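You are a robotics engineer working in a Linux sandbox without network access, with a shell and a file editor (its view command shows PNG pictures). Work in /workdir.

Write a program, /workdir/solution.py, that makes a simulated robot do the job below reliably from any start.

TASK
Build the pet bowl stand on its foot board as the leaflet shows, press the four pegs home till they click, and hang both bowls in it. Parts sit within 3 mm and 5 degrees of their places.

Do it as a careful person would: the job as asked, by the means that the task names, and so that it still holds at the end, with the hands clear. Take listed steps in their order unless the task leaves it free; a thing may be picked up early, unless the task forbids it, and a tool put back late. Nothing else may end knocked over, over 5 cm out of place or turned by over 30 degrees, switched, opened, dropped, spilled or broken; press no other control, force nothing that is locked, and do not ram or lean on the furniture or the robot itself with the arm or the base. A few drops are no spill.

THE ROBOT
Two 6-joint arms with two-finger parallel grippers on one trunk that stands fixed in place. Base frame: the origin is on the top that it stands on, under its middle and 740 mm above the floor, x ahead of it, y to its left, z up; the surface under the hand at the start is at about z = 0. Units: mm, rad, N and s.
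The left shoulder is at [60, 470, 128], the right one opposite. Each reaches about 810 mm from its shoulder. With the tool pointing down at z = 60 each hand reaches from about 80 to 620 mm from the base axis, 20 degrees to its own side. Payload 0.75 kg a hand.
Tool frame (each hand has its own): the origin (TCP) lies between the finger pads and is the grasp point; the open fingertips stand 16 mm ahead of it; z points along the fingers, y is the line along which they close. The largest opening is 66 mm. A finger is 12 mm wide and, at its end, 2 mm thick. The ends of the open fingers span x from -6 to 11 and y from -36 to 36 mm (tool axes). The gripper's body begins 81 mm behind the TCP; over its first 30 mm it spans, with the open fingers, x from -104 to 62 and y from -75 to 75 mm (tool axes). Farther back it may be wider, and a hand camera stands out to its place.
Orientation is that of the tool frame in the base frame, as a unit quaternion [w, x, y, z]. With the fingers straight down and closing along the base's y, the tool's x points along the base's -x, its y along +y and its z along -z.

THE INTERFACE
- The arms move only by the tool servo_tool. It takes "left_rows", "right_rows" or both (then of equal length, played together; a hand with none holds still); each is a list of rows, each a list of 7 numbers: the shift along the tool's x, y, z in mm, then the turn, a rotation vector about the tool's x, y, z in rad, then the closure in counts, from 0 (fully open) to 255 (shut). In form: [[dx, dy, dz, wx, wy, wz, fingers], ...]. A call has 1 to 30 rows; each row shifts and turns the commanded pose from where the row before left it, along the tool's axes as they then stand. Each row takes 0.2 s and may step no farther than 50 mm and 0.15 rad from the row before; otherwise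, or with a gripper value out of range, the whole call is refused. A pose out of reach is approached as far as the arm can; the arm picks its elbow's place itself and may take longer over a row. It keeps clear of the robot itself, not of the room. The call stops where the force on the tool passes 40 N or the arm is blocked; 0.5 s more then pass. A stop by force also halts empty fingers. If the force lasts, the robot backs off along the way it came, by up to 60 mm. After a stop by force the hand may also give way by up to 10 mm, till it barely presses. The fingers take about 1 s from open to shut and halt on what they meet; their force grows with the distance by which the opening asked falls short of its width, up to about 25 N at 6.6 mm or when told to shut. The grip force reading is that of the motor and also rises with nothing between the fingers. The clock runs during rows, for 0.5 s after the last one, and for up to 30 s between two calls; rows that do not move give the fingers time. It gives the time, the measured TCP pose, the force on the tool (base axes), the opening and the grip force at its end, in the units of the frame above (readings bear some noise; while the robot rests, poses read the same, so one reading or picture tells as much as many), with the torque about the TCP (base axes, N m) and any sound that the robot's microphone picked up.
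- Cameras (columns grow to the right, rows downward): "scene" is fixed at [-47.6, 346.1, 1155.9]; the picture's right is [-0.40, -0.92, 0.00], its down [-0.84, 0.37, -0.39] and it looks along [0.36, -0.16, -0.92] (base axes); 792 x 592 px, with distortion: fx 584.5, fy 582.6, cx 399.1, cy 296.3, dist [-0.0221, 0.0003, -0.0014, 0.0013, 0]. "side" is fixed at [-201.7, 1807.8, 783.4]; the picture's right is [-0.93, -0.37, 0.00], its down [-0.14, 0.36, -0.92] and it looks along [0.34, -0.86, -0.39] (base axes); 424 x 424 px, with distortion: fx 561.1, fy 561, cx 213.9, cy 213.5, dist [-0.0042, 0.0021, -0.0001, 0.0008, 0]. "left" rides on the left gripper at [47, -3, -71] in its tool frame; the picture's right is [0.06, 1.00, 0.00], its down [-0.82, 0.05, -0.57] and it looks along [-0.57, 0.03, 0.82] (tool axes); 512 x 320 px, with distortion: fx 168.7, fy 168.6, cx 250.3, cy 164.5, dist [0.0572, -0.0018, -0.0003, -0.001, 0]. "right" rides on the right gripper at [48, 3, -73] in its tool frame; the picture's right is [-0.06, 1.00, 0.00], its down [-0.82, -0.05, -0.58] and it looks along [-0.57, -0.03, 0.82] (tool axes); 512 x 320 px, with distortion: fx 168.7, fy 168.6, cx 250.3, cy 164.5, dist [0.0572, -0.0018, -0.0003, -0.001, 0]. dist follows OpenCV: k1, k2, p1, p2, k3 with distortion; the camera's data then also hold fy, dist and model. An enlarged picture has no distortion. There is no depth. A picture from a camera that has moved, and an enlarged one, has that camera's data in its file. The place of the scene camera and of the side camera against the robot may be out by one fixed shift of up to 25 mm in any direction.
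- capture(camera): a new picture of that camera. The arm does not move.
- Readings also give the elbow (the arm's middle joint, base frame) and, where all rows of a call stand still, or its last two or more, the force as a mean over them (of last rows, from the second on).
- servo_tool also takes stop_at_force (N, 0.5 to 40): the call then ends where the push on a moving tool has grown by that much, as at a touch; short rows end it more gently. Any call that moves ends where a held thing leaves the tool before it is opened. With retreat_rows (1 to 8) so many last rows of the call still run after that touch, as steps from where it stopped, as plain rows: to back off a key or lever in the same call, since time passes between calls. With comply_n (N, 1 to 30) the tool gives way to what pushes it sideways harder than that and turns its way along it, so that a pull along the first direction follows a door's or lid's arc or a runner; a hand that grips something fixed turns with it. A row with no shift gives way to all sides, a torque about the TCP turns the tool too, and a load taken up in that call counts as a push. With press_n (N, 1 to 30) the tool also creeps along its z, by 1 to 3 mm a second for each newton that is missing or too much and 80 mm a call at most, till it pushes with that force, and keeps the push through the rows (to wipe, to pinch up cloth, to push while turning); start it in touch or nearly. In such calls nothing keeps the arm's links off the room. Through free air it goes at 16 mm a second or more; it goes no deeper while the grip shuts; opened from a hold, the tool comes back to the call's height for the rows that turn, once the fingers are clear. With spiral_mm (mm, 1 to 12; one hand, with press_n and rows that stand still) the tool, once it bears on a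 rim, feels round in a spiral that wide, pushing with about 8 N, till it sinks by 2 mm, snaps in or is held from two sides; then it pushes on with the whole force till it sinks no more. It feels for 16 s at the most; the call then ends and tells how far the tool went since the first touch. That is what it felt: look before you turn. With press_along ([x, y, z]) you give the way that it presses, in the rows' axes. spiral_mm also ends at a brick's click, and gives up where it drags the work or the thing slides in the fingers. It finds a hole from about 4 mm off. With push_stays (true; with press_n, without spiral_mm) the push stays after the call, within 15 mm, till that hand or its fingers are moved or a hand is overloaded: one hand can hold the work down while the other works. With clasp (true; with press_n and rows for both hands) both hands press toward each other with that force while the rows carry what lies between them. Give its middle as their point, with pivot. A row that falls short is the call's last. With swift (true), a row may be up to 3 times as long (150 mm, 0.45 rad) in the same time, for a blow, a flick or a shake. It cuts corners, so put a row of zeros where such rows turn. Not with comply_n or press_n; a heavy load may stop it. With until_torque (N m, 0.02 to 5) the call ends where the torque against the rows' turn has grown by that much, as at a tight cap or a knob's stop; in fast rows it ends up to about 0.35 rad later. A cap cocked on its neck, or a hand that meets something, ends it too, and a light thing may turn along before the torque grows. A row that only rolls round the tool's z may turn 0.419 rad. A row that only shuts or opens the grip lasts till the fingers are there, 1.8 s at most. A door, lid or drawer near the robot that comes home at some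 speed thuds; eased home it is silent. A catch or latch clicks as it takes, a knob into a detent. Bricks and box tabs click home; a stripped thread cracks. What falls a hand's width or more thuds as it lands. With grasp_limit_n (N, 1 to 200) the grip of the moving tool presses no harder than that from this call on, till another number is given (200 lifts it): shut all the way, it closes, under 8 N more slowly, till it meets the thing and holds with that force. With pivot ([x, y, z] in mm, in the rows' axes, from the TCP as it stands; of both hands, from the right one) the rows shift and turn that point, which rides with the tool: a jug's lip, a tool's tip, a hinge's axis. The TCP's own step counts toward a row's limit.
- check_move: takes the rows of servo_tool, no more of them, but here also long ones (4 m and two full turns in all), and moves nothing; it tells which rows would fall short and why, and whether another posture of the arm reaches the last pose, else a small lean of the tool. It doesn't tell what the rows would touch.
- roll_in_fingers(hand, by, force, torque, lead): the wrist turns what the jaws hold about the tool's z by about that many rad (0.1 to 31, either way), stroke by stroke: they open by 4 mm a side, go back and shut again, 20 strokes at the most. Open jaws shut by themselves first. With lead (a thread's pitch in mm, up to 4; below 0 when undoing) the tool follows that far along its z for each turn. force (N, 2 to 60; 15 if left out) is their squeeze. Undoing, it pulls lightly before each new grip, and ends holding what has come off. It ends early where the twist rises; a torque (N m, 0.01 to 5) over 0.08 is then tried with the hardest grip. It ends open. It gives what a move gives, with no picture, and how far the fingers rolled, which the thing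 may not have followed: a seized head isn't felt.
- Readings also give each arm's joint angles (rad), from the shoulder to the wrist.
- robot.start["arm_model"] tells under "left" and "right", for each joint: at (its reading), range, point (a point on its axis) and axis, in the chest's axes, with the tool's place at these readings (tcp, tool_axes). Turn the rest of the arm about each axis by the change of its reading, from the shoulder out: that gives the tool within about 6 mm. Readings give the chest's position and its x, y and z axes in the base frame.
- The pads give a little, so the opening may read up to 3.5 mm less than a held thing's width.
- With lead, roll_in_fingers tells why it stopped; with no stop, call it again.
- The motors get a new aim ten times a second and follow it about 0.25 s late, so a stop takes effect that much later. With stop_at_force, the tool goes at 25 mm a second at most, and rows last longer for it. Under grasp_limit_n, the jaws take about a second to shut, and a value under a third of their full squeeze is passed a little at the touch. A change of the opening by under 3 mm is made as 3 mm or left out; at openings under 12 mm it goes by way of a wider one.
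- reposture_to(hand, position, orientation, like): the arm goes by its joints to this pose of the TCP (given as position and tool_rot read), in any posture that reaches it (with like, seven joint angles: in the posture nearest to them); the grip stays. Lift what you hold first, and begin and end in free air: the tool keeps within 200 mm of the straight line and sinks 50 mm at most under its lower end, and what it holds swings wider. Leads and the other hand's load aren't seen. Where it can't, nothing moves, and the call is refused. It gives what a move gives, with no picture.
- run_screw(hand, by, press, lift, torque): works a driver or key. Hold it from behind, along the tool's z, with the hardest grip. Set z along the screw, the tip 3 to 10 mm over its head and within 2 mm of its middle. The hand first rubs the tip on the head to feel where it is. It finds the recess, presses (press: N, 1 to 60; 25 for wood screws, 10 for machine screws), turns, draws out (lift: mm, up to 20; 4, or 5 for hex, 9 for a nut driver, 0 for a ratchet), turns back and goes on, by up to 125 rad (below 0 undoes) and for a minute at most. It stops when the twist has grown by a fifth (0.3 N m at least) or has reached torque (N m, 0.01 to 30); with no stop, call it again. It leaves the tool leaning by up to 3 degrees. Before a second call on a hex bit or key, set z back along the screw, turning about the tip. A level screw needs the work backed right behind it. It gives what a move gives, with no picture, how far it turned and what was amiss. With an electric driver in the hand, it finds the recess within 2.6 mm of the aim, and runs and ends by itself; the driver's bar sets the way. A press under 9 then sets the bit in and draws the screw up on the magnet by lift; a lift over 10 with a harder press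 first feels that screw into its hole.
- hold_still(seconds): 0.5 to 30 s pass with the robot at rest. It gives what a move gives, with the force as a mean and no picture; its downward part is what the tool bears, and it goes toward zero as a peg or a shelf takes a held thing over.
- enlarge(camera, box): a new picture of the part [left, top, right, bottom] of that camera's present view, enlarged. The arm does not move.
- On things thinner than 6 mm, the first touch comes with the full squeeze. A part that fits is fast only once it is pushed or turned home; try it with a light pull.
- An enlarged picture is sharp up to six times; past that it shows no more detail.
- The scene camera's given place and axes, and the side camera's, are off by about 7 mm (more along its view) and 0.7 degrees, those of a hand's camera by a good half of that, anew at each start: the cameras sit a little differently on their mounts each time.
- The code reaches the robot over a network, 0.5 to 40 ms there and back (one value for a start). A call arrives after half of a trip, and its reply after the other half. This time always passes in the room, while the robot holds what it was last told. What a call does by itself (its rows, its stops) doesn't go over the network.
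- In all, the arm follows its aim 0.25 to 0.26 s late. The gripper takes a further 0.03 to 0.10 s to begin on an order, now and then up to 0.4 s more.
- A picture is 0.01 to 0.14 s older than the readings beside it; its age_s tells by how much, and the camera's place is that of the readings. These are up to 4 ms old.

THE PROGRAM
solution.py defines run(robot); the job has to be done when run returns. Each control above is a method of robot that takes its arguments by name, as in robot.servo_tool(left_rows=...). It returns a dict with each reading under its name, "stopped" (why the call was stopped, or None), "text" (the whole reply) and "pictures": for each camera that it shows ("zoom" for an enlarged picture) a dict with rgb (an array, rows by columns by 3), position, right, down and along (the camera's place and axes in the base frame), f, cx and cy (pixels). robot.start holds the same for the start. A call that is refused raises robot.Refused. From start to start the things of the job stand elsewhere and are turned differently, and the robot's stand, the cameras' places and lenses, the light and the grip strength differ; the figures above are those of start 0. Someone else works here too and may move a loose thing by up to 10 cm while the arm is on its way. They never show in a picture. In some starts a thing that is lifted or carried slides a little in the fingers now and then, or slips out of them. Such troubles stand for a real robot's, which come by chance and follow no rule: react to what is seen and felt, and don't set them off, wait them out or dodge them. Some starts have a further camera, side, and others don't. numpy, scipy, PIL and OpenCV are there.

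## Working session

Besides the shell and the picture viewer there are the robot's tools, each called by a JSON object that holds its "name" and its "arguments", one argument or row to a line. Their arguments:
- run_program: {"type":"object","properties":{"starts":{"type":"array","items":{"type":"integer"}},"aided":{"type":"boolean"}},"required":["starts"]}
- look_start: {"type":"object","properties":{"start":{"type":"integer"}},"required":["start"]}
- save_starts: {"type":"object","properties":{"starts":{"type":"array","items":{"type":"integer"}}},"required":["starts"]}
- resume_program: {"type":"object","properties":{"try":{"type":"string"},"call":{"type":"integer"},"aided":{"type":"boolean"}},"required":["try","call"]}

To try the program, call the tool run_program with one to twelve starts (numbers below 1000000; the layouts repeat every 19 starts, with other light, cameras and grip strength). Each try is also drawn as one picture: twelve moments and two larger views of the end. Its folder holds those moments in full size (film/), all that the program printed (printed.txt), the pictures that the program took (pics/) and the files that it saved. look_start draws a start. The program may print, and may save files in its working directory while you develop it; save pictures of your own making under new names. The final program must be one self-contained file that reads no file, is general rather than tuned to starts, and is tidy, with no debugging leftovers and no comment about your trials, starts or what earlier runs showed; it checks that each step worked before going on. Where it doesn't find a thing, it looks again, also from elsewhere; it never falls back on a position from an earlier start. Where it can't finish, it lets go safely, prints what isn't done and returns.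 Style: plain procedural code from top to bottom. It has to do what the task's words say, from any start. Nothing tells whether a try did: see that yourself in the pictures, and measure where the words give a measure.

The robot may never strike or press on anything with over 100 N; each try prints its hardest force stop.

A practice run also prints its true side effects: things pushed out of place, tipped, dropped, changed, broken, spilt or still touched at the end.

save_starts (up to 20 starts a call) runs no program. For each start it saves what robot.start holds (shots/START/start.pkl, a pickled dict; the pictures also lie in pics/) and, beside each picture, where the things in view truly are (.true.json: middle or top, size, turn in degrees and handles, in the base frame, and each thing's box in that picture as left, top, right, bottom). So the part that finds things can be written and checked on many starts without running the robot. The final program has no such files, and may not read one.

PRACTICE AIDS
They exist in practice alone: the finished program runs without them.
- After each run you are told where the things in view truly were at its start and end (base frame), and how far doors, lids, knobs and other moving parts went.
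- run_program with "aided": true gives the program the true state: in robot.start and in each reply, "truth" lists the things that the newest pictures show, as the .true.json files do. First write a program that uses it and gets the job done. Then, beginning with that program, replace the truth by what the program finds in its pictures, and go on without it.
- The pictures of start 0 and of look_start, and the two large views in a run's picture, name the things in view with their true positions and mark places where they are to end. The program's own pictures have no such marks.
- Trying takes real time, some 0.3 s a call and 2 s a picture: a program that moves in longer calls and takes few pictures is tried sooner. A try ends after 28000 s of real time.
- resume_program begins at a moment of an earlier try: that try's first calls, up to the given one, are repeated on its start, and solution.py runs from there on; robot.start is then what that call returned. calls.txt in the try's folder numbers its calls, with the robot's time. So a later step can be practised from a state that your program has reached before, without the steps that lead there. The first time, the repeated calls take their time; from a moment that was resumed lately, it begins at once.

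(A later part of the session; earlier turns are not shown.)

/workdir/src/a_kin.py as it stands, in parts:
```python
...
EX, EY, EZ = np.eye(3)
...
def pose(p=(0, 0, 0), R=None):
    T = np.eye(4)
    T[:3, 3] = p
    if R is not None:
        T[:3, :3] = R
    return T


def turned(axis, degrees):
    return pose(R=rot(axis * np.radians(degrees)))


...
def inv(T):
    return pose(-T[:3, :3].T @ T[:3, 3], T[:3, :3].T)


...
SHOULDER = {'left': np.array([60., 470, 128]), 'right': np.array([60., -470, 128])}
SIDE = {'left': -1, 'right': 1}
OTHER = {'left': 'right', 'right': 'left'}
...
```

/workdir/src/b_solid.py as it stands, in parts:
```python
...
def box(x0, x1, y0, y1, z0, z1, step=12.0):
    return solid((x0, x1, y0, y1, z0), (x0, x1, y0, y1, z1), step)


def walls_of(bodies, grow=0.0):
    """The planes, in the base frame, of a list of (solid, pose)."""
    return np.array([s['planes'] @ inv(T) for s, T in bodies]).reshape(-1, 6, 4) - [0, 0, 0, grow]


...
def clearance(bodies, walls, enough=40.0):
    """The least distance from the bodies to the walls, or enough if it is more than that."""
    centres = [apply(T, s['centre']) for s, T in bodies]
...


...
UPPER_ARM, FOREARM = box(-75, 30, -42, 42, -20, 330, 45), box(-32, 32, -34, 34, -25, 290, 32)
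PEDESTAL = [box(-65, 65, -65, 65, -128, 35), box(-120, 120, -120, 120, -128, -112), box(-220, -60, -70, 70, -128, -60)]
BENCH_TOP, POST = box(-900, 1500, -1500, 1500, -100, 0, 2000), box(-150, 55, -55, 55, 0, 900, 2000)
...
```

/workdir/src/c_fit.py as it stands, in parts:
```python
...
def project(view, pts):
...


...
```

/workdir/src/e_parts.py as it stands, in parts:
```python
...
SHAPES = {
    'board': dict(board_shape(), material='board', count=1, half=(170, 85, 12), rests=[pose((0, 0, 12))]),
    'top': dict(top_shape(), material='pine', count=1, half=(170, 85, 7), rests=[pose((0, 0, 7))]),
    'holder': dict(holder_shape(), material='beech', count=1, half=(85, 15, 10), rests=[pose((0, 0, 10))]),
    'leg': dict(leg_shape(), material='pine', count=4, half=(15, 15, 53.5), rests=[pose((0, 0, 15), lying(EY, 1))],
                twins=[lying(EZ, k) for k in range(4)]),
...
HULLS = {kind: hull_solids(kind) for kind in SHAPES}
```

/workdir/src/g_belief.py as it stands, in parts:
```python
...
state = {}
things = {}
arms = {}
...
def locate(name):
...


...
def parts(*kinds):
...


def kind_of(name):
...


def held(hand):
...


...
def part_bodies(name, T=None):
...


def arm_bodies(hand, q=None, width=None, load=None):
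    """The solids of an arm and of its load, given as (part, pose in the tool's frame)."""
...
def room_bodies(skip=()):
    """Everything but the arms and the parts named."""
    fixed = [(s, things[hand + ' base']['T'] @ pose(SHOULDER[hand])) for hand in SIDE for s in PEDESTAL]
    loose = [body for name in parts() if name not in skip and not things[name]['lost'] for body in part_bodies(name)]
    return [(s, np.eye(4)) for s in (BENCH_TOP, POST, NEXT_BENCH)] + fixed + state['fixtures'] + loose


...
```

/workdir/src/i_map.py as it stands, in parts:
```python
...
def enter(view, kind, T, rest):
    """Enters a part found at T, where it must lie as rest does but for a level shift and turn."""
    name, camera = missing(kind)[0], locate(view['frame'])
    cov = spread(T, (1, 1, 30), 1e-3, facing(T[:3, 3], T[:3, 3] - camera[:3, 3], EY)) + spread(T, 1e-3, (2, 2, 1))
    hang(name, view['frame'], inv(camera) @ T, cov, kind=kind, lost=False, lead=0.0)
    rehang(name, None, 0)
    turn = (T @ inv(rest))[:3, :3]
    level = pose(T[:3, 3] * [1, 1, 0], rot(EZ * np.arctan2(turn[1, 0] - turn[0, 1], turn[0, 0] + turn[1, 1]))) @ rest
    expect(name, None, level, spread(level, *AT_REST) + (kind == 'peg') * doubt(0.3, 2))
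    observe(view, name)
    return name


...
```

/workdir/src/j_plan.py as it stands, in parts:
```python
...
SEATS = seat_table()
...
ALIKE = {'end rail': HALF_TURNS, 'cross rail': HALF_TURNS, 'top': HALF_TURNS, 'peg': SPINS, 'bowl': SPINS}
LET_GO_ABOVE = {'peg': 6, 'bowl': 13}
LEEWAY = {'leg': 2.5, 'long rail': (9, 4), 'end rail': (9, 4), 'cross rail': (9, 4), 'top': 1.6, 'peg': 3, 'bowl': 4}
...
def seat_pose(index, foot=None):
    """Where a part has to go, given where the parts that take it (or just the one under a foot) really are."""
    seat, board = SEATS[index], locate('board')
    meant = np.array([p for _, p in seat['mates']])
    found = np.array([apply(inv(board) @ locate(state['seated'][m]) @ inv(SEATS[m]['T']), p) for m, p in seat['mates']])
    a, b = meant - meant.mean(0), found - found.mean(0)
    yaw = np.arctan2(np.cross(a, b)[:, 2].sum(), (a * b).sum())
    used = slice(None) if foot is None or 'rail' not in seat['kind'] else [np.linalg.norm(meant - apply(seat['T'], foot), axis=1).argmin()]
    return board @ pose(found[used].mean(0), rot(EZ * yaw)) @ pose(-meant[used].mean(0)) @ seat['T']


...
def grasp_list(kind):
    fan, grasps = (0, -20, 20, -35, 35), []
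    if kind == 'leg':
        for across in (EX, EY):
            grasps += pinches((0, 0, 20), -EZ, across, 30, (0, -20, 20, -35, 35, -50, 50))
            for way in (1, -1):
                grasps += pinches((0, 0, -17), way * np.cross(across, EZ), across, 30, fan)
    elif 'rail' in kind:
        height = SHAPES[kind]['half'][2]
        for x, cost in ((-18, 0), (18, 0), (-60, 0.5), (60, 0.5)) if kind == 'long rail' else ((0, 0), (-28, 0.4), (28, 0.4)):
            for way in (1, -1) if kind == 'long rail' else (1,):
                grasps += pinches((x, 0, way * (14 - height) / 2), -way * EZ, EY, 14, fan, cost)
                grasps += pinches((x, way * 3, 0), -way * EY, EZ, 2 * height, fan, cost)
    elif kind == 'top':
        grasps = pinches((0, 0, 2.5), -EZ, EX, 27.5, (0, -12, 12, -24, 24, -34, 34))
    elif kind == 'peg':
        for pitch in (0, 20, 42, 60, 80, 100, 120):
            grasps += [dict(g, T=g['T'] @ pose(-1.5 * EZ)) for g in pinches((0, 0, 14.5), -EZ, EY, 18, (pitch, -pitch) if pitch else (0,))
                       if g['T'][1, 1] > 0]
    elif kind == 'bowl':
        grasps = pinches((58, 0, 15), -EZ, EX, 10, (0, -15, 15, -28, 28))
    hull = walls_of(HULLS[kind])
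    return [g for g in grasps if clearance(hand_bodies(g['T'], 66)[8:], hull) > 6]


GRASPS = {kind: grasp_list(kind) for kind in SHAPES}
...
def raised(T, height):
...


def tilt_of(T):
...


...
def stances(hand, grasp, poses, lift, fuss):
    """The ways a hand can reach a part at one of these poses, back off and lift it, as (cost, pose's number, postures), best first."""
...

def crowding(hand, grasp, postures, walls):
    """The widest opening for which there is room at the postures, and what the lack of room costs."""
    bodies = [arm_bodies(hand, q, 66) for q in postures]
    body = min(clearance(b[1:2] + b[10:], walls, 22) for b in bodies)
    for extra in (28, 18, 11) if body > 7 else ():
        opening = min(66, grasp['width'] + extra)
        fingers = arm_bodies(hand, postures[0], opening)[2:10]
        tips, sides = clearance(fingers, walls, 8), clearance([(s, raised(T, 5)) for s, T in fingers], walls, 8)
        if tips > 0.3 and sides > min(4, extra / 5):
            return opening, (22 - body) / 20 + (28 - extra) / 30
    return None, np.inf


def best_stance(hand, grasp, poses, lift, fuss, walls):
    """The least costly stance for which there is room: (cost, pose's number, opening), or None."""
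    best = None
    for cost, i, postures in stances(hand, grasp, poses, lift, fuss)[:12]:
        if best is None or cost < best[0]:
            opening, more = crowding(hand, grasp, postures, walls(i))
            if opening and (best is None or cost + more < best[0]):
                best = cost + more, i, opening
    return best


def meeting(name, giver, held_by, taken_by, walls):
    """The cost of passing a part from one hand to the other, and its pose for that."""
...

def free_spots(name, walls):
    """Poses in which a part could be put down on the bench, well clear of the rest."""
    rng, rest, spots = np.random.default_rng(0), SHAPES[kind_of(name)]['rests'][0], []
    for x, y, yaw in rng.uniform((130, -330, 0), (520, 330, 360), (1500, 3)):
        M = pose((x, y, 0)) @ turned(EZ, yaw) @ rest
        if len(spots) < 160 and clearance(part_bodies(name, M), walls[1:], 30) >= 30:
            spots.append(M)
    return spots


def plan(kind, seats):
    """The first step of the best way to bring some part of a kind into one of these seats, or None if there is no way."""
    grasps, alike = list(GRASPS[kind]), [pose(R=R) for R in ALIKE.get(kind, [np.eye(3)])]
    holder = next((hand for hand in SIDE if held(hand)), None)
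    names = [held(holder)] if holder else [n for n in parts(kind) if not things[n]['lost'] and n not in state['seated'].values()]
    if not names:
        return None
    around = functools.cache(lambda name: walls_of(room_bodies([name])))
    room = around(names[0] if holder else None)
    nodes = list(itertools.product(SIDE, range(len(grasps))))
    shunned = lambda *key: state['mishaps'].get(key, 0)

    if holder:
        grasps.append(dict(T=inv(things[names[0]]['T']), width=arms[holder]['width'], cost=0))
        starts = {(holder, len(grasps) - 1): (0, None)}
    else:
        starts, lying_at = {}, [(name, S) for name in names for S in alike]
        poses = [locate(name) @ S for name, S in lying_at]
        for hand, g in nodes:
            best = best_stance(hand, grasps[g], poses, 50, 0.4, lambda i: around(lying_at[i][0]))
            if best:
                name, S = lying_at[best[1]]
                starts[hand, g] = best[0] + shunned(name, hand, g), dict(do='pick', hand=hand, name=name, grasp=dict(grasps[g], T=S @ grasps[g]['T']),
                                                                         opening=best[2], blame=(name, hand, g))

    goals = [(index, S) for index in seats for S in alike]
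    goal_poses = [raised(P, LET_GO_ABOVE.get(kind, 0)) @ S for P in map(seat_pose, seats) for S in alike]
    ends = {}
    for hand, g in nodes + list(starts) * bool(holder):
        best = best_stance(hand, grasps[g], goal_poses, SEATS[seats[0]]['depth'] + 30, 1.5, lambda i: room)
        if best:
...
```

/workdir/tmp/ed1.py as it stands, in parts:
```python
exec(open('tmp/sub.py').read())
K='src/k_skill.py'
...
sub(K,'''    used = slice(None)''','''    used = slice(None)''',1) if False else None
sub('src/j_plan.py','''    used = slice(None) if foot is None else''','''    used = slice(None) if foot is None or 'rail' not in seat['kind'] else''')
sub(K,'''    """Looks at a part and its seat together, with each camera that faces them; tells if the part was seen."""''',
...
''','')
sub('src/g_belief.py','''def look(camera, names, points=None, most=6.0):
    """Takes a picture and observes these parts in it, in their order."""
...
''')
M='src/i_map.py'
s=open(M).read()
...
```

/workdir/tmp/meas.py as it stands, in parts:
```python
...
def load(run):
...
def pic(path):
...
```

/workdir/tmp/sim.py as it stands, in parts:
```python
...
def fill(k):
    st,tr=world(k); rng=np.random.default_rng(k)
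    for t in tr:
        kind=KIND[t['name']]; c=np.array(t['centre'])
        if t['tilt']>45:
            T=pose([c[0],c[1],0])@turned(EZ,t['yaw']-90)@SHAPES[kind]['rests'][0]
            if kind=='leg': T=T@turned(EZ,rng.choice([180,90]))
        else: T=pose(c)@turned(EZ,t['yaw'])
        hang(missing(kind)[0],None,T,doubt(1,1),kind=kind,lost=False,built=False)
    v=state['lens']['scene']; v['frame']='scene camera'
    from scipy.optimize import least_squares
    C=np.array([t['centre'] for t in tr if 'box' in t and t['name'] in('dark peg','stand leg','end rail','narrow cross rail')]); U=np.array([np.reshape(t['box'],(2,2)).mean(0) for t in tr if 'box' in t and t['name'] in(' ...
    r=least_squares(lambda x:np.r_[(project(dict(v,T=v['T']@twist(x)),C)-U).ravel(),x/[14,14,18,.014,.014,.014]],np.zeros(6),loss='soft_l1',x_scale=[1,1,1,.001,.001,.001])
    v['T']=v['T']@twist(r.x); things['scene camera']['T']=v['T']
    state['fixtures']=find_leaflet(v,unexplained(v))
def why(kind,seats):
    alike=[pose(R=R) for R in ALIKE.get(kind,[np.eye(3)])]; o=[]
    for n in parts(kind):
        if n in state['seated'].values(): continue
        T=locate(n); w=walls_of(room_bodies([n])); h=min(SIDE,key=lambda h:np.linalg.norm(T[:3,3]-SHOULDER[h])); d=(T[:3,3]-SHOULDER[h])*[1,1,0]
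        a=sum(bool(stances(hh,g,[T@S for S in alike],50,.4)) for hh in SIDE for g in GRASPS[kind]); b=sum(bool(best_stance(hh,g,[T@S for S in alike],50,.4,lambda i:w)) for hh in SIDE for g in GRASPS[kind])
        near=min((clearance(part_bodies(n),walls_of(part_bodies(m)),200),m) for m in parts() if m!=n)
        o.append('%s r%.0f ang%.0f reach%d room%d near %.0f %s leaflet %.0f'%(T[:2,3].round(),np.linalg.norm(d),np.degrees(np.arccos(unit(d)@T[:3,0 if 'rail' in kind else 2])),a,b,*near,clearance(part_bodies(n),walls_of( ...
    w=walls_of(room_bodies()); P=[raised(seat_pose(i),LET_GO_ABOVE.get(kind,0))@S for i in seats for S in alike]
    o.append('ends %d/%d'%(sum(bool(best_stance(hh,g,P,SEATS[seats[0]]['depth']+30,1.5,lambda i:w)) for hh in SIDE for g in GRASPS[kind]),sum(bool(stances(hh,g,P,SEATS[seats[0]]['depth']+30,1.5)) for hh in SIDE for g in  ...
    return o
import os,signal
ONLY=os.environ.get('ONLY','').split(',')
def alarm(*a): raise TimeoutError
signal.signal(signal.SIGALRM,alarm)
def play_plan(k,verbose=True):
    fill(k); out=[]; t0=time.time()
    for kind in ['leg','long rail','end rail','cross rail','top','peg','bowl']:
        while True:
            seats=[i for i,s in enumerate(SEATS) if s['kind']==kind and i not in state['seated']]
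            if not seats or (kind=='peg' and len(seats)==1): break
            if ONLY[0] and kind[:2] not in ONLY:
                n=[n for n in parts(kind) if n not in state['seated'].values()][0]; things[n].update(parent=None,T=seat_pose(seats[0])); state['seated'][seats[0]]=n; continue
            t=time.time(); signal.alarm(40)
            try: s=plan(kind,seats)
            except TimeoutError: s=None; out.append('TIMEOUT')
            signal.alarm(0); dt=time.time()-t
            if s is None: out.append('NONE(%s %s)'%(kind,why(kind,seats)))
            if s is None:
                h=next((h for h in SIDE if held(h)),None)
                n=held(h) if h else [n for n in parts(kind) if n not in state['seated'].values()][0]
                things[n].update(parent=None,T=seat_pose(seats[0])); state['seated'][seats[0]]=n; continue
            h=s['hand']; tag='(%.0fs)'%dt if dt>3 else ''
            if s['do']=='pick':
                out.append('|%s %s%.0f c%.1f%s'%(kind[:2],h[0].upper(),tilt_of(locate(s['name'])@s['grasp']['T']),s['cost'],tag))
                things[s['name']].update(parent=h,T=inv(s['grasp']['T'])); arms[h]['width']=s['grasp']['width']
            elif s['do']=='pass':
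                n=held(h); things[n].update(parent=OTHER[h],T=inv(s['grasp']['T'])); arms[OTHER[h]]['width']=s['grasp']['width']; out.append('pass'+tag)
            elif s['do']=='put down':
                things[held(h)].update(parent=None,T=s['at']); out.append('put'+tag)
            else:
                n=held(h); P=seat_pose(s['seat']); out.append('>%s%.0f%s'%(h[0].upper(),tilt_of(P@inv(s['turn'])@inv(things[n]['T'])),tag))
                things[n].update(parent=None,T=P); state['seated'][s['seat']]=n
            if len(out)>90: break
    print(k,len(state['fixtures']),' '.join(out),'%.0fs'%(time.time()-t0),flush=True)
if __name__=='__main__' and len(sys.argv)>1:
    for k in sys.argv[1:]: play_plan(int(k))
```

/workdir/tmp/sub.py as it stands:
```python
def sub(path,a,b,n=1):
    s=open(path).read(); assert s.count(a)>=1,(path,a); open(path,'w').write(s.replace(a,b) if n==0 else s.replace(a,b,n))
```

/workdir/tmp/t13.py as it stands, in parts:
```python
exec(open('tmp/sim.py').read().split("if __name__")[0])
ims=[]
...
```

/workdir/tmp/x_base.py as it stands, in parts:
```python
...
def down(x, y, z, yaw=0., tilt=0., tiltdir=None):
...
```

View /workdir/tmp/o.png

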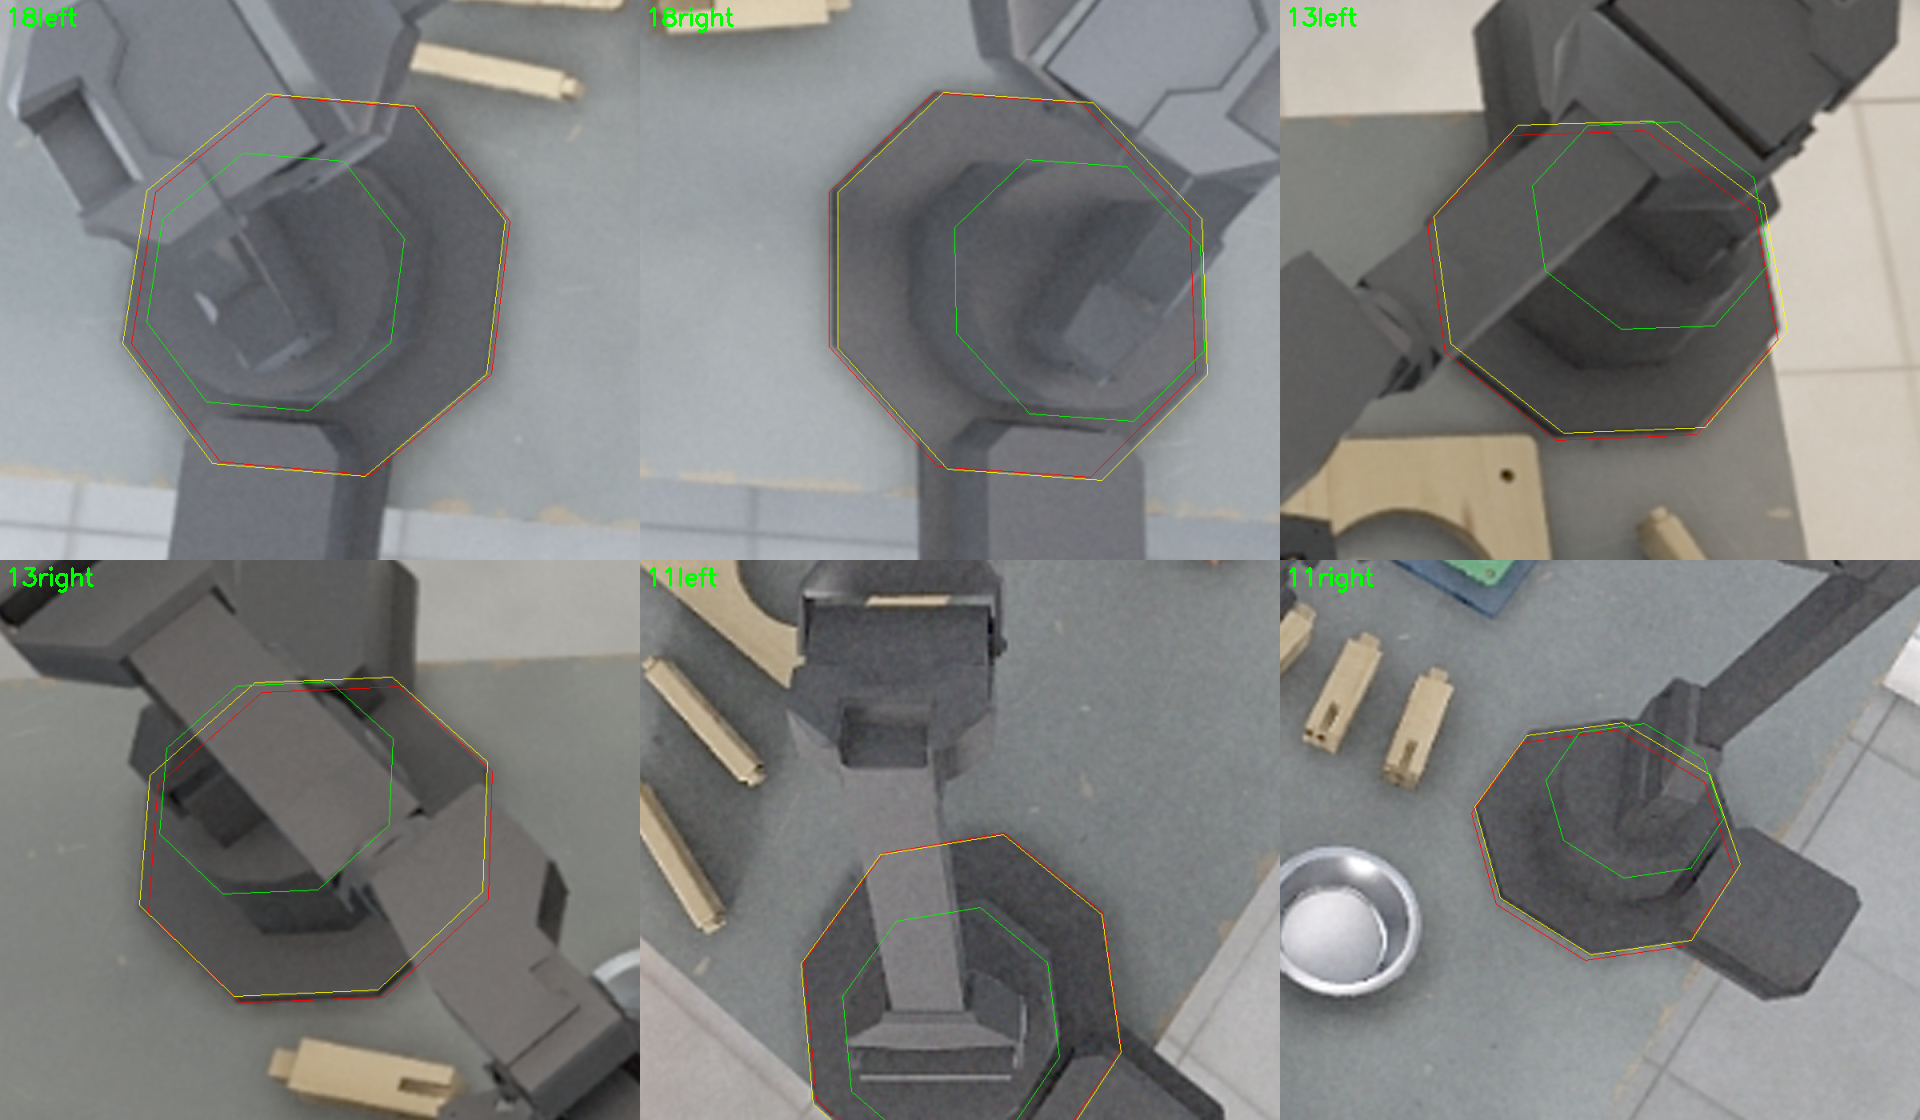

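```bash
cd /workdir && cat > tmp/ed.py <<'EOF'
exec(open('tmp/sub.py').read())
sub('src/b_solid.py','''PEDESTAL = [box(-65, 65, -65, 65, -128, 35), box(-120, 120, -120, 120, -128, -112), box(-220, -60, -70, 70, -128, -60)]''',
'''PEDESTAL = [(box(-58, 58, -58, 58, -128, 35, 999), np.eye(4)), (box(-220, -60, -70, 70, -128, -60, 999), np.eye(4))] + [
    (box(-r, r, -0.42 * r, 0.42 * r, -128, z, 999), turned(EZ, 45 * k)) for r, z in ((104, -115), (72, -43)) for k in range(4)]''')
sub('src/g_belief.py',"[(s, things[hand + ' base']['T'] @ pose(SHOULDER[hand])) for hand in SIDE for s in PEDESTAL]","[(s, things[hand + ' base']['T'] @ pose(SHOULDER[hand]) @ U) for hand in SIDE for s, U in PEDESTAL]")
J='src/j_plan.py'
sub(J,"pose(-1.5 * EZ)","pose(-2.4 * EZ)")
sub(J,'''    seat, board = SEATS[index], locate('board')
''','''    seat, board = SEATS[index], locate('board')
    if any(m not in state['seated'] for m, _ in seat['mates']):
        return board @ seat['T']
''')
s=open(J).read(); i=s.index('def free_spots')
s=s[:i]+'''def free_spots(name, walls):
    """Poses in which a part could be put down on the bench, well clear of the rest."""
    rng, shape, spots = np.random.default_rng(len(state['mishaps'])), SHAPES[kind_of(name)], []
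    rests = [rest @ pose(R=R) for rest in shape['rests'] for R in shape.get('twins', [np.eye(3)])]
    for x, y, yaw in rng.uniform((130, -380, 0), (540, 600, 360), (3000, 3)):
        M = pose((x, y, 0)) @ turned(EZ, yaw) @ rests[len(spots) % len(rests)]
        if len(spots) < 200 + 40 * len(rests) and clearance(part_bodies(name, M), walls[1:], 30) >= 30:
            spots.append(M)
    return spots


def alike_turns(kind):
    return [pose(R=R) for R in ALIKE.get(kind, [np.eye(3)])]


def empty_seats(kind):
    return [index for index, seat in enumerate(SEATS) if seat['kind'] == kind and index not in state['seated']]


def loose_parts(*kinds):
    return [name for name in parts(*kinds) if not things[name]['lost'] and name not in state['seated'].values()]


def still_to_come(kind):
    """The solids of the parts that are yet to be built in before those of a kind."""
    first = [seat['kind'] for seat in SEATS].index(kind)
    return [(s, seat_pose(i) @ U) for i in range(first) if i not in state['seated'] for s, U in HULLS[SEATS[i]['kind']]]


def shunned(*key):
    return state['mishaps'].get(key, 0)


def ways_to_pick(name, walls):
    """For each hand and grasp with which a part can be picked up: the cost and the step."""
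    found, turns = {}, alike_turns(kind_of(name))
    for hand, (g, grasp) in itertools.product(SIDE, enumerate(GRASPS[kind_of(name)])):
        best = best_stance(hand, grasp, [locate(name) @ S for S in turns], 50, 0.4, walls)
        if best:
            found[hand, g] = best[0] + shunned(name, hand, g) + shunned(name), dict(
                do='pick', hand=hand, name=name, grasp=dict(grasp, T=turns[best[1]] @ grasp['T']), opening=best[2], blame=(name, hand, g))
    return found


def ways_to_place(kind, grasps, nodes, walls):
    """The same for putting a part of a kind into an empty seat. Awkward seats are favoured, as they only get harder."""
    found, turns = {}, alike_turns(kind)
    for index in empty_seats(kind):
        poses = [raised(seat_pose(index), LET_GO_ABOVE.get(kind, 0)) @ S for S in turns]
        options = {node: best_stance(node[0], grasps[node[1]], poses, SEATS[index]['depth'] + 30, 1.5, walls) for node in nodes}
        options = {node: best for node, best in options.items() if best}
        for node, (cost, i, opening) in options.items():
            cost += shunned(index, node[0]) - 1.5 * min(options.values())[0]
            if node not in found or cost < found[node][0]:
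                found[node] = cost, dict(do='place', hand=node[0], seat=index, turn=inv(turns[i]), opening=opening, blame=(index, node[0]))
    return found


def hemmed_in(name):
    """Tells if a part lies so close to the board that the growing stand will put it out of reach."""
    later = walls_of(still_to_come(kind_of(name)), 8)
    return (clearance(part_bodies(name), later, 200) < 200 and not ways_to_pick(name, np.concatenate([walls_of(room_bodies([name])), later])))


def plan(names, squeeze=0):
    """The first step of the best way to bring one of these like parts into a seat, or None if there is no way.

    A way is a chain of (hand, grasp), linked by passing the part on or by putting it down. A part whose turn has not
    come yet is only put down where it will be easy to get. With squeeze, the hands may come so much closer to things."""
    name, kind = names[0], kind_of(names[0])
    grasps, turns, holder, later = list(GRASPS[kind]), alike_turns(kind), things[name]['parent'], still_to_come(kind)

    def around(skip, more=()):
        walls = walls_of(room_bodies(skip) + list(more), -squeeze)
        walls[0, :, 3] -= 0.8 * squeeze
        return walls

    room = around([name] if holder or len(names) == 1 else [], later)
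    nodes, starts = list(itertools.product(SIDE, range(len(grasps)))), {}
    if holder:
        grasps.append(dict(T=inv(things[name]['T']), width=arms[holder]['width'], cost=0))
        starts[holder, len(grasps) - 1] = 0, None
    for other in () if holder else names:
        for node, option in ways_to_pick(other, around([other])).items():
            starts[node] = min(option, starts.get(node, option), key=lambda o: o[0])
    ends = ways_to_place(kind, grasps, nodes + list(starts) * bool(holder), room)
    spots = functools.cache(lambda: free_spots(name, room))

    @functools.cache
    def on_bench(node):
        found = {}
        for cost, i, postures in stances(node[0], grasps[node[1]], [M @ S for M in spots() for S in turns], 50, 0.4):
            found.setdefault(i // len(turns), (cost, i % len(turns), postures))
        return found

    @functools.cache
    def room_on_bench(node, i):
        return crowding(node[0], grasps[node[1]], on_bench(node)[i][2], room)

    @functools.cache
    def link(a, b):
        options = [(np.inf, None)]
        for S in turns if a[0] != b[0] and kind in PASSED_ON and not later else ():
            taken_by = dict(grasps[b[1]], T=S @ grasps[b[1]]['T'])
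            cost, M = meeting(name, a[0], grasps[a[1]], taken_by, room)
            options.append((cost, dict(do='pass', hand=a[0], at=M, grasp=taken_by, blame=(kind, b))))
        shared = sorted(on_bench(a).keys() & on_bench(b).keys(), key=lambda i: on_bench(a)[i][0] + on_bench(b)[i][0])
        for i in shared[:20]:
            cost = 0.8 + on_bench(a)[i][0] + on_bench(b)[i][0]
            if cost < min(option[0] for option in options) and room_on_bench(a, i)[0]:
                options.append((cost + room_on_bench(a, i)[1] + room_on_bench(b, i)[1], dict(
                    do='put down', hand=a[0], at=spots()[i] @ turns[on_bench(a)[i][1]], opening=room_on_bench(a, i)[0], blame=(kind, b))))
        cost, step = min(options, key=lambda option: option[0])
        return cost + shunned(kind, b) + 0.4 * things[name]['handled'], step

    chains = [(starts[a][0] + ends[a][0], [a]) for a in starts if a in ends and not later]
    chains += [(starts[a][0] + ends[b][0] + 1.0, [a, b]) for a in starts for b in ends if a != b or later]
    best = np.inf, None
    for relay in (False, True):
        if relay:
            chains = [(starts[a][0] + ends[b][0] + grasps[m[1]]['cost'] + 2.0, [a, m, b]) for a in starts for b in ends for m in nodes]
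        before = link.cache_info().currsize
        for bound, chain in sorted(chains, key=lambda c: c[0]):
            if bound >= best[0] or link.cache_info().currsize - before > (40 if best[1] else 500):
                break
            cost = starts[chain[0]][0] + ends[chain[-1]][0]
            for a, b in zip(chain, chain[1:]):
                cost += link(a, b)[0] if cost < best[0] else 0
            if cost < best[0]:
                best = cost, chain
    cost, chain = best
    return chain and dict(starts[chain[0]][1] or (link(*chain[:2]) if len(chain) > 1 else ends[chain[0]])[1], cost=cost, chain=chain)
'''
s=s.replace("best = cost + more, i, opening","best = cost + more, i, opening").replace("crowding(hand, grasp, postures, walls(i))","crowding(hand, grasp, postures, walls)")
s=s.replace("LET_GO_ABOVE = {","PASSED_ON = ('leg', 'long rail', 'end rail', 'cross rail')\nLET_GO_ABOVE = {")
open(J,'w').write(s)
sub('src/i_map.py',"lost=False, lead=0.0)","lost=False, lead=0.0, handled=0)")
s=open('tmp/sim.py').read()
i=s.index('def why('); 
s=s[:i].replace("lost=False,built=False","lost=False,handled=0")+'''import os,signal
ONLY=os.environ.get('ONLY','').split(',')
def play_plan(k):
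    fill(k); out=[]; t0=time.time(); early=[n for n in loose_parts() if kind_of(n) not in('leg','top') and hemmed_in(n)]
    while len(out)<90:
        h=next((h for h in SIDE if held(h)),None)
        kind=next((s['kind'] for i,s in enumerate(SEATS) if i not in state['seated']),None)
        if kind is None: break
        names=[held(h)] if h else [early.pop()] if early else loose_parts(kind)
        if not names: state['seated'][empty_seats(kind)[0]]='none'; continue
        kind=kind_of(names[0]); seats=empty_seats(kind); s=None; t=time.time()
        if not ONLY[0] or kind[:2] in ONLY:
            for sq in (0,3,6):
                s=plan(names,sq)
                if s: break
            if sq: out.append('SQ%d'%sq)
            if not s: out.append('NONE(%s %s)'%(kind,[locate(n)[:2,3].round().tolist() for n in names]))
        dt=time.time()-t
        if s is None:
            if not still_to_come(kind): things[names[0]].update(parent=None,T=seat_pose(seats[0])); state['seated'][seats[0]]=names[0]
            else: things[names[0]].update(T=locate(names[0]),parent=None)
            continue
        h=s['hand']; tag='(%.0fs)'%dt if dt>8 else ''
        if s['do']=='pick':
            out.append('|%s%s %s%.0f%s'%(kind[:2],'*'*bool(still_to_come(kind)),h[0].upper(),tilt_of(locate(s['name'])@s['grasp']['T']),tag))
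            things[s['name']].update(parent=h,T=inv(s['grasp']['T'])); arms[h]['width']=s['grasp']['width']
        elif s['do']=='pass':
            n=held(h); things[n].update(parent=OTHER[h],T=inv(s['grasp']['T'])); arms[OTHER[h]]['width']=s['grasp']['width']; out.append('pass'+tag); things[n]['handled']+=1
        elif s['do']=='put down':
            things[held(h)]['handled']+=1; things[held(h)].update(parent=None,T=s['at']); out.append('put'+tag)
        else:
            n=held(h); P=seat_pose(s['seat']); out.append('>%s%.0f%s'%(h[0].upper(),tilt_of(P@inv(s['turn'])@inv(things[n]['T'])),tag))
            things[n].update(parent=None,T=P); state['seated'][s['seat']]=n
    print(k,' '.join(out),'%.0fs'%(time.time()-t0),flush=True)
if __name__=='__main__' and len(sys.argv)>1:
    for k in sys.argv[1:]: play_plan(int(k))
'''
open('tmp/sim.py','w').write(s)
EOF
python3 tmp/ed.py; export OMP_NUM_THREADS=1; (timeout 570 python3 tmp/sim.py 8 1 3 0 2 4 5 6 7 9 > tmp/s1.txt 2>&1 &) ; timeout 560 python3 tmp/sim.py 11 15 16 18 10 12 13 14 17 > tmp/s2.txt 2>&1; sleep 12; cat tmp/s1.txt tmp/s2.txt | cut -c1-600
```

```text
8 |pe* L25 put |pe* L24 put |le R0 pass >L0 |le R0 pass >L0 |le R0 pass >L0 |le R0 pass >L0 |lo L0 >L0 |lo L0 >L0 |en L0 >L0 |en L0 >L0 |cr R20 put |cr L0 >L0 |to L0 >L0 |pe L38 >L42 |pe R38 >R42 |pe L25 put |pe L38 >L42 |bo L15 >L15 |bo R28 put |bo L0 >L0 28s
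1 |le R0 pass >L0 |le R0 pass >L0 |le R0 pass >L35 |le R0 pass >L35 |lo R20 >R20 |lo R20 put |lo R0 >R0 |en L0 >L0 |en L20 put |en R20 >R20 |cr R0 >R0 |to L12 >L12 |pe L20 >L20 |pe L15 put |pe L38 >L42 |pe L0 put |pe R38 >R42 |bo R0 >R0 |bo R0 >R0 23s
3 |le R0 pass >L0 |le R0 pass >L0 |le R0 pass >L35 |le R0 put |le L0 pass >R0 |lo L35 put |lo L20 >L20 |lo R0 >R0 |en L0 >L0 |en L0 put |en R0 >R0 |cr R20 >R20 |to L12 >L12 |pe R38 >R42 |pe L20 put |pe L38 >L42 |pe R15 put |pe R38 >R42 |bo R0 >R0 |bo R28 >R28 30s
0 |le R0 pass >L0 |le R0 pass >L0 |le R0 pass >L0 |le R0 pass >L0 |lo L0 >L0 |lo L20 >L20 |en L0 >L0 |en L20 >L20 |cr R20 put |cr L0 >L0 |to L0 >L0 |pe R38 >R42 |pe L20 put |pe L38 >L42 |pe R20 put |pe L38 >L42 |bo L0 >L0 |bo R15 put |bo L0 >L0 26s
2 |le R0 pass >L0 |le R0 pass >L0 |le R0 pass >L20 |le R20 pass >L35 |lo L20 >L20 |lo L20 put |lo L0 >L0 |en L0 >L0 |en L20 pass >R20 |cr R20 >R20 |to L0 >L0 |pe L38 >L42 |pe L0 put |pe L38 >L42 |pe L20 put |pe L38 >L42 |bo R0 >R0 |bo R15(10s) put(11s) |bo L15 >L15 59s
4 |le R0 pass >L0 |le R0 pass >L0 |le R20 pass >L35 |le R0 put |le L0 pass >R0 |lo L20 >L20 |lo L35 put |lo L20 >L20 |en L0 >L0 |en L20 pass >R0 |cr R20 >R20 |to L12 >L12 |pe R38 >R42 |pe R0 put |pe R38 >R42 |pe L20 put |pe L38 >L42 |bo R0 >R0 |bo R15 >R15 30s
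5 |le R0 pass >L0 |le R0 pass >L0 |le R0 pass >L20 |le R0 pass >L35 |lo L0 >L0 |lo L0 >L0 |en L0 >L0 |en L35 >L35 |cr R35 put |cr L0 >L0 |to L0 >L0 |pe L20 >L20 |pe L0 put |pe L38 >L42 |pe R25 put |pe R38 >R42 |bo R15 >R15 |bo R0(9s) put |bo L15 >L15 39s
6 |le R0 pass >L20 |le R0 pass >L0 |le R0 pass >L0 |le R0 pass >L0 |lo L0 >L0 |lo L20 >L20 |en L0 >L0 |en L20 >L20 |cr R35 pass >L0 |to L0 >L0 |pe L20 put |pe L38 >L42 |pe R24 put |pe R38 >R42 |pe R15 put |pe L20 put |pe L38 >L42 |bo R15 >R15 |bo L28 >L28 37s
7 |le R0 pass >L20 |le R0 pass >L0 |le R0 pass >L0 |le R0 pass >L0 |lo L0 >L0 |lo L0 >L0 |en L0 >L0 |en L0 >L0 |cr R20 put |cr L0 >L0 |to L0 >L0 |pe L38 >L42 |pe L38 >L42 |pe L20 put |pe L38 >L42 |bo L0 >L0 |bo R15 put |bo L0 >L0 22s
9 |le R0 pass >L20 |le R0 pass >L0 |le R0 pass >L0 |le R0 pass >L0 |lo L0 >L0 |lo L20 >L20 |en L0 >L0 |en L0 >L0 |cr R0 put |cr L0 >L0 |to L0 >L0 |pe L20 >L20 |pe L0 >L0 |pe L38 >L42 |bo L0 >L0 |bo R0 put |bo L0 >L0 12s
11 SQ3 |pe* R20 put |lo* L20 put |le R0 pass >L20 |le R0 pass >L0 |le R20 pass >L0 |le R0 put |le L20 pass >R20 |lo L0 >L0 |lo L35 put |lo L20 >L20 |en L20 >L20 |en L20 >L20 |cr R20 >R20 |to L0 >L0 |pe L20 >L20 |pe R38 >R42 |pe L15 put |pe L38 >L42 |bo R0 >R0 |bo R15 >R15 18s
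15 |le R0 pass >L0 |le R0 pass >L0 |le R0 pass >L20 SQ6 |le R0 SQ3 put |le L35 pass >R20 |lo L0 >L0 |lo R20 >R20 |en L0 >L0 |en L20 put |en R20 >R20 |cr R20 put |cr L20 >L20 |to L0 >L0 |pe L0 put |pe L38 >L42 |pe L0 put |pe L38 >L42 |pe R38 >R42 |bo R0 >R0 |bo R0 put |bo L0 >L0 37s
16 |le R0 pass >L0 |le R0 pass >L0 |le R0 pass >L20 |le R0 pass >L0 |lo L0 >L0 |lo L0 >L0 |en L0 >L0 |en L20 >L20 |cr R20 put |cr L0 >L0 |to L0 >L0 |pe L20 >L20 |pe R15 put |pe R38 >R42 |pe L15 put |pe L38 >L42 |bo R15 >R15 |bo R0(10s) put |bo L28 >L28 35s
18 |le R0 pass >L20 |le R0 pass >L0 |le R0 pass >L0 |le R0 pass >L20 |lo L20 >L20 |lo L20 >L20 |en L0 >L0 |en L20 >L20 |cr R35 put |cr L20 >L20 |to L0 >L0 |pe L38 >L42 |pe L15 put |pe L38 >L42 |pe R25 put |pe R38 >R42 |bo R0 >R0 |bo R28 put |bo L0 >L0 35s
10 |le R0 pass >L0 |le R0 pass >L0 |le R0 pass >L20 |le R0 put |le L0 pass >R0 |lo L0 >L0 |lo L20 put |lo L0 >L0 |en L0 >L0 |en L0 put |en R0 >R0 |cr R20 put |cr L0 >L0 |to L0 >L0 |pe L0 put |pe L38 >L42 |pe L20 put |pe L38 >L42 |pe L15 put |pe L38 >L42 |bo R0 >R0 |bo R15(11s) put(12s) |bo L15 >L15 61s
12 |le R0 pass >L0 |le R0 pass >L0 |le R0 pass >L20 |le R0 pass >L35 |lo L0 >L0 |lo L20 >L20 |en L0 >L0 |en L20 >L20 |cr R20 put |cr L0 >L0 |to L0 >L0 |pe R38 >R42 |pe R38 >R42 |pe R40 put |pe R38 put |pe L38 >L42 |bo R15 >R15 |bo L0 >L0 24s
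13 |le R0 pass >L0 |le R0 pass >L0 |le R0 put |le L0 pass >R0 |le R0 put |le L0 pass >R0 |lo R20 >R20 |lo L35 put |lo L20 >L20 |en L0 >L0 |en L0 put |en R0 >R0 |cr R20 >R20 |to L12 >L12 |pe L38 >L42 |pe L20 put |pe L38 >L42 |pe R15 put |pe R38 >R42 |bo R0 >R0 |bo R28 >R28 28s
14 |le R0 pass >L20 |le R0 pass >L0 |le R0 pass >L0 |le R0 pass >L0 |lo L0 >L0 |lo L0 >L0 |en L0 >L0 |en L0 >L0 |cr R0 put |cr L0 >L0 |to L0 >L0 |pe R38 >R42 |pe L0 put |pe L38 >L42 |pe L20 put |pe L38 >L42 |bo L15 >L15 |bo R0 put |bo L0 >L0 26s
17 |le R0 pass >L0 |le R0 pass >L0 |le R0 pass >L20 |le R0 pass >L20 |lo L0 >L0 |lo L20 >L20 |en L0 >L0 |en L0 pass >R0 |cr R0 pass >L0 |to L0 >L0 |pe L20 put |pe L38 >L42 |pe R15 put |pe R38 >R42 |pe R40 put |pe L38 >L42 |bo R0 >R0 |bo R15(11s) put(12s) |bo L15 >L15 62s
```

```bash
cd /workdir && cat > tmp/t14.py <<'EOF'
exec(open('tmp/sim.py').read().split("if __name__")[0])
fill(15); B=room_bodies(); w=walls_of(B)
names=['bench','post','next']+['ped']*20+['leaf']*len(state['fixtures'])+[m for m in parts() for _ in part_bodies(m)]
for i in (1,2,3,4):
    rows=[]
    for h in SIDE:
        for gi,g in enumerate(GRASPS['leg']):
            for c,_,P in stances(h,g,[seat_pose(i)],47,1.5):
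                bodies=[arm_bodies(h,q,66) for q in P]
                b=min((clearance(b[1:2]+b[10:],w[j:j+1],22),names[j],pi) for pi,b in enumerate(bodies) for j in range(len(w)))
                rows.append('%s%d c%.1f t%.0f %.0f%s'%(h[0],gi,c,tilt_of(seat_pose(i)@g['T']),b[0],b[1]*(b[0]<22)))
    print(i,seat_pose(i)[:3,3].round(),len(rows),rows if i in(3,4,1,2) and seat_pose(i)[0,3]<130 and seat_pose(i)[1,3]<100 else '')
print(json.load(open('shots/15/pics/000_scene.json'))['position'])
EOF
python3 tmp/t14.py
```

```text
Traceback (most recent call last):
  File "/workdir/tmp/t14.py", line 11, in <module>
    rows.append('%s%d c%.1f t%.0f %.0f%s'%(h[0],gi,c,tilt_of(seat_pose(i)@g['T']),b[0],b[1]*(b[0]<22)))
                                                                                       ~~~~^^~~~~~~~~
TypeError: can't multiply sequence by non-int of type 'numpy.bool'
```

View /workdir/shots/15/pics/000_scene.png

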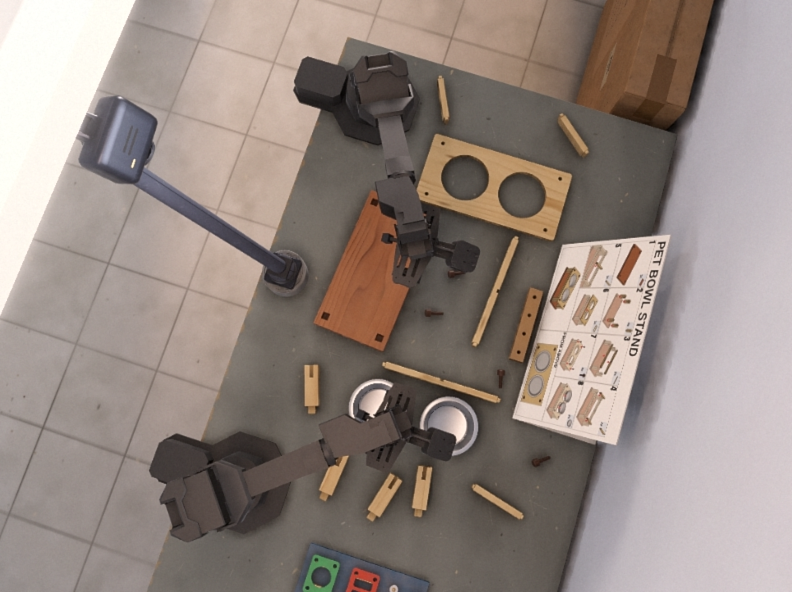

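```bash
cd /workdir && cat > tmp/t13.py <<'EOF'
exec(open('tmp/sim.py').read().split("if __name__")[0])
ims=[]
for k in (15,0,18,11,13,16):
    fill(k); v=state['lens']['scene']; z=3
    im=pic('shots/%d/pics/000_scene.png'%k)['rgb']; im=(255*(im/255.)**.7).astype(np.uint8); im=cv2.resize(im,None,fx=z,fy=z,interpolation=cv2.INTER_CUBIC)
    for R,zz,c in ((45,0,(255,0,0)),(30,45,(255,255,0)),(15,100,(0,255,0)),(15,300,(0,255,0)),(15,500,(0,255,0))):
        P=project(v,np.array([(R,R,zz),(R,-R,zz),(-R,-R,zz),(-R,R,zz)])); cv2.polylines(im,[((P+.5)*z).astype(np.int32)],True,c,1)
    m=(project(v,np.array([[0,0,220.]]))[0]*z).astype(int); x0=np.clip(m[0]-400,0,im.shape[1]-800); y0=np.clip(m[1]-350,0,im.shape[0]-700)
    o=cv2.resize(im[y0:y0+700,x0:x0+800],(640,560),interpolation=cv2.INTER_AREA); cv2.putText(o,str(k),(5,25),0,.8,(0,255,0),2); ims.append(o)
cv2.imwrite('tmp/o.png',np.vstack([np.hstack(ims[:3]),np.hstack(ims[3:])])[...,::-1])
EOF
python3 tmp/t13.py
```

```text
(no output)
```

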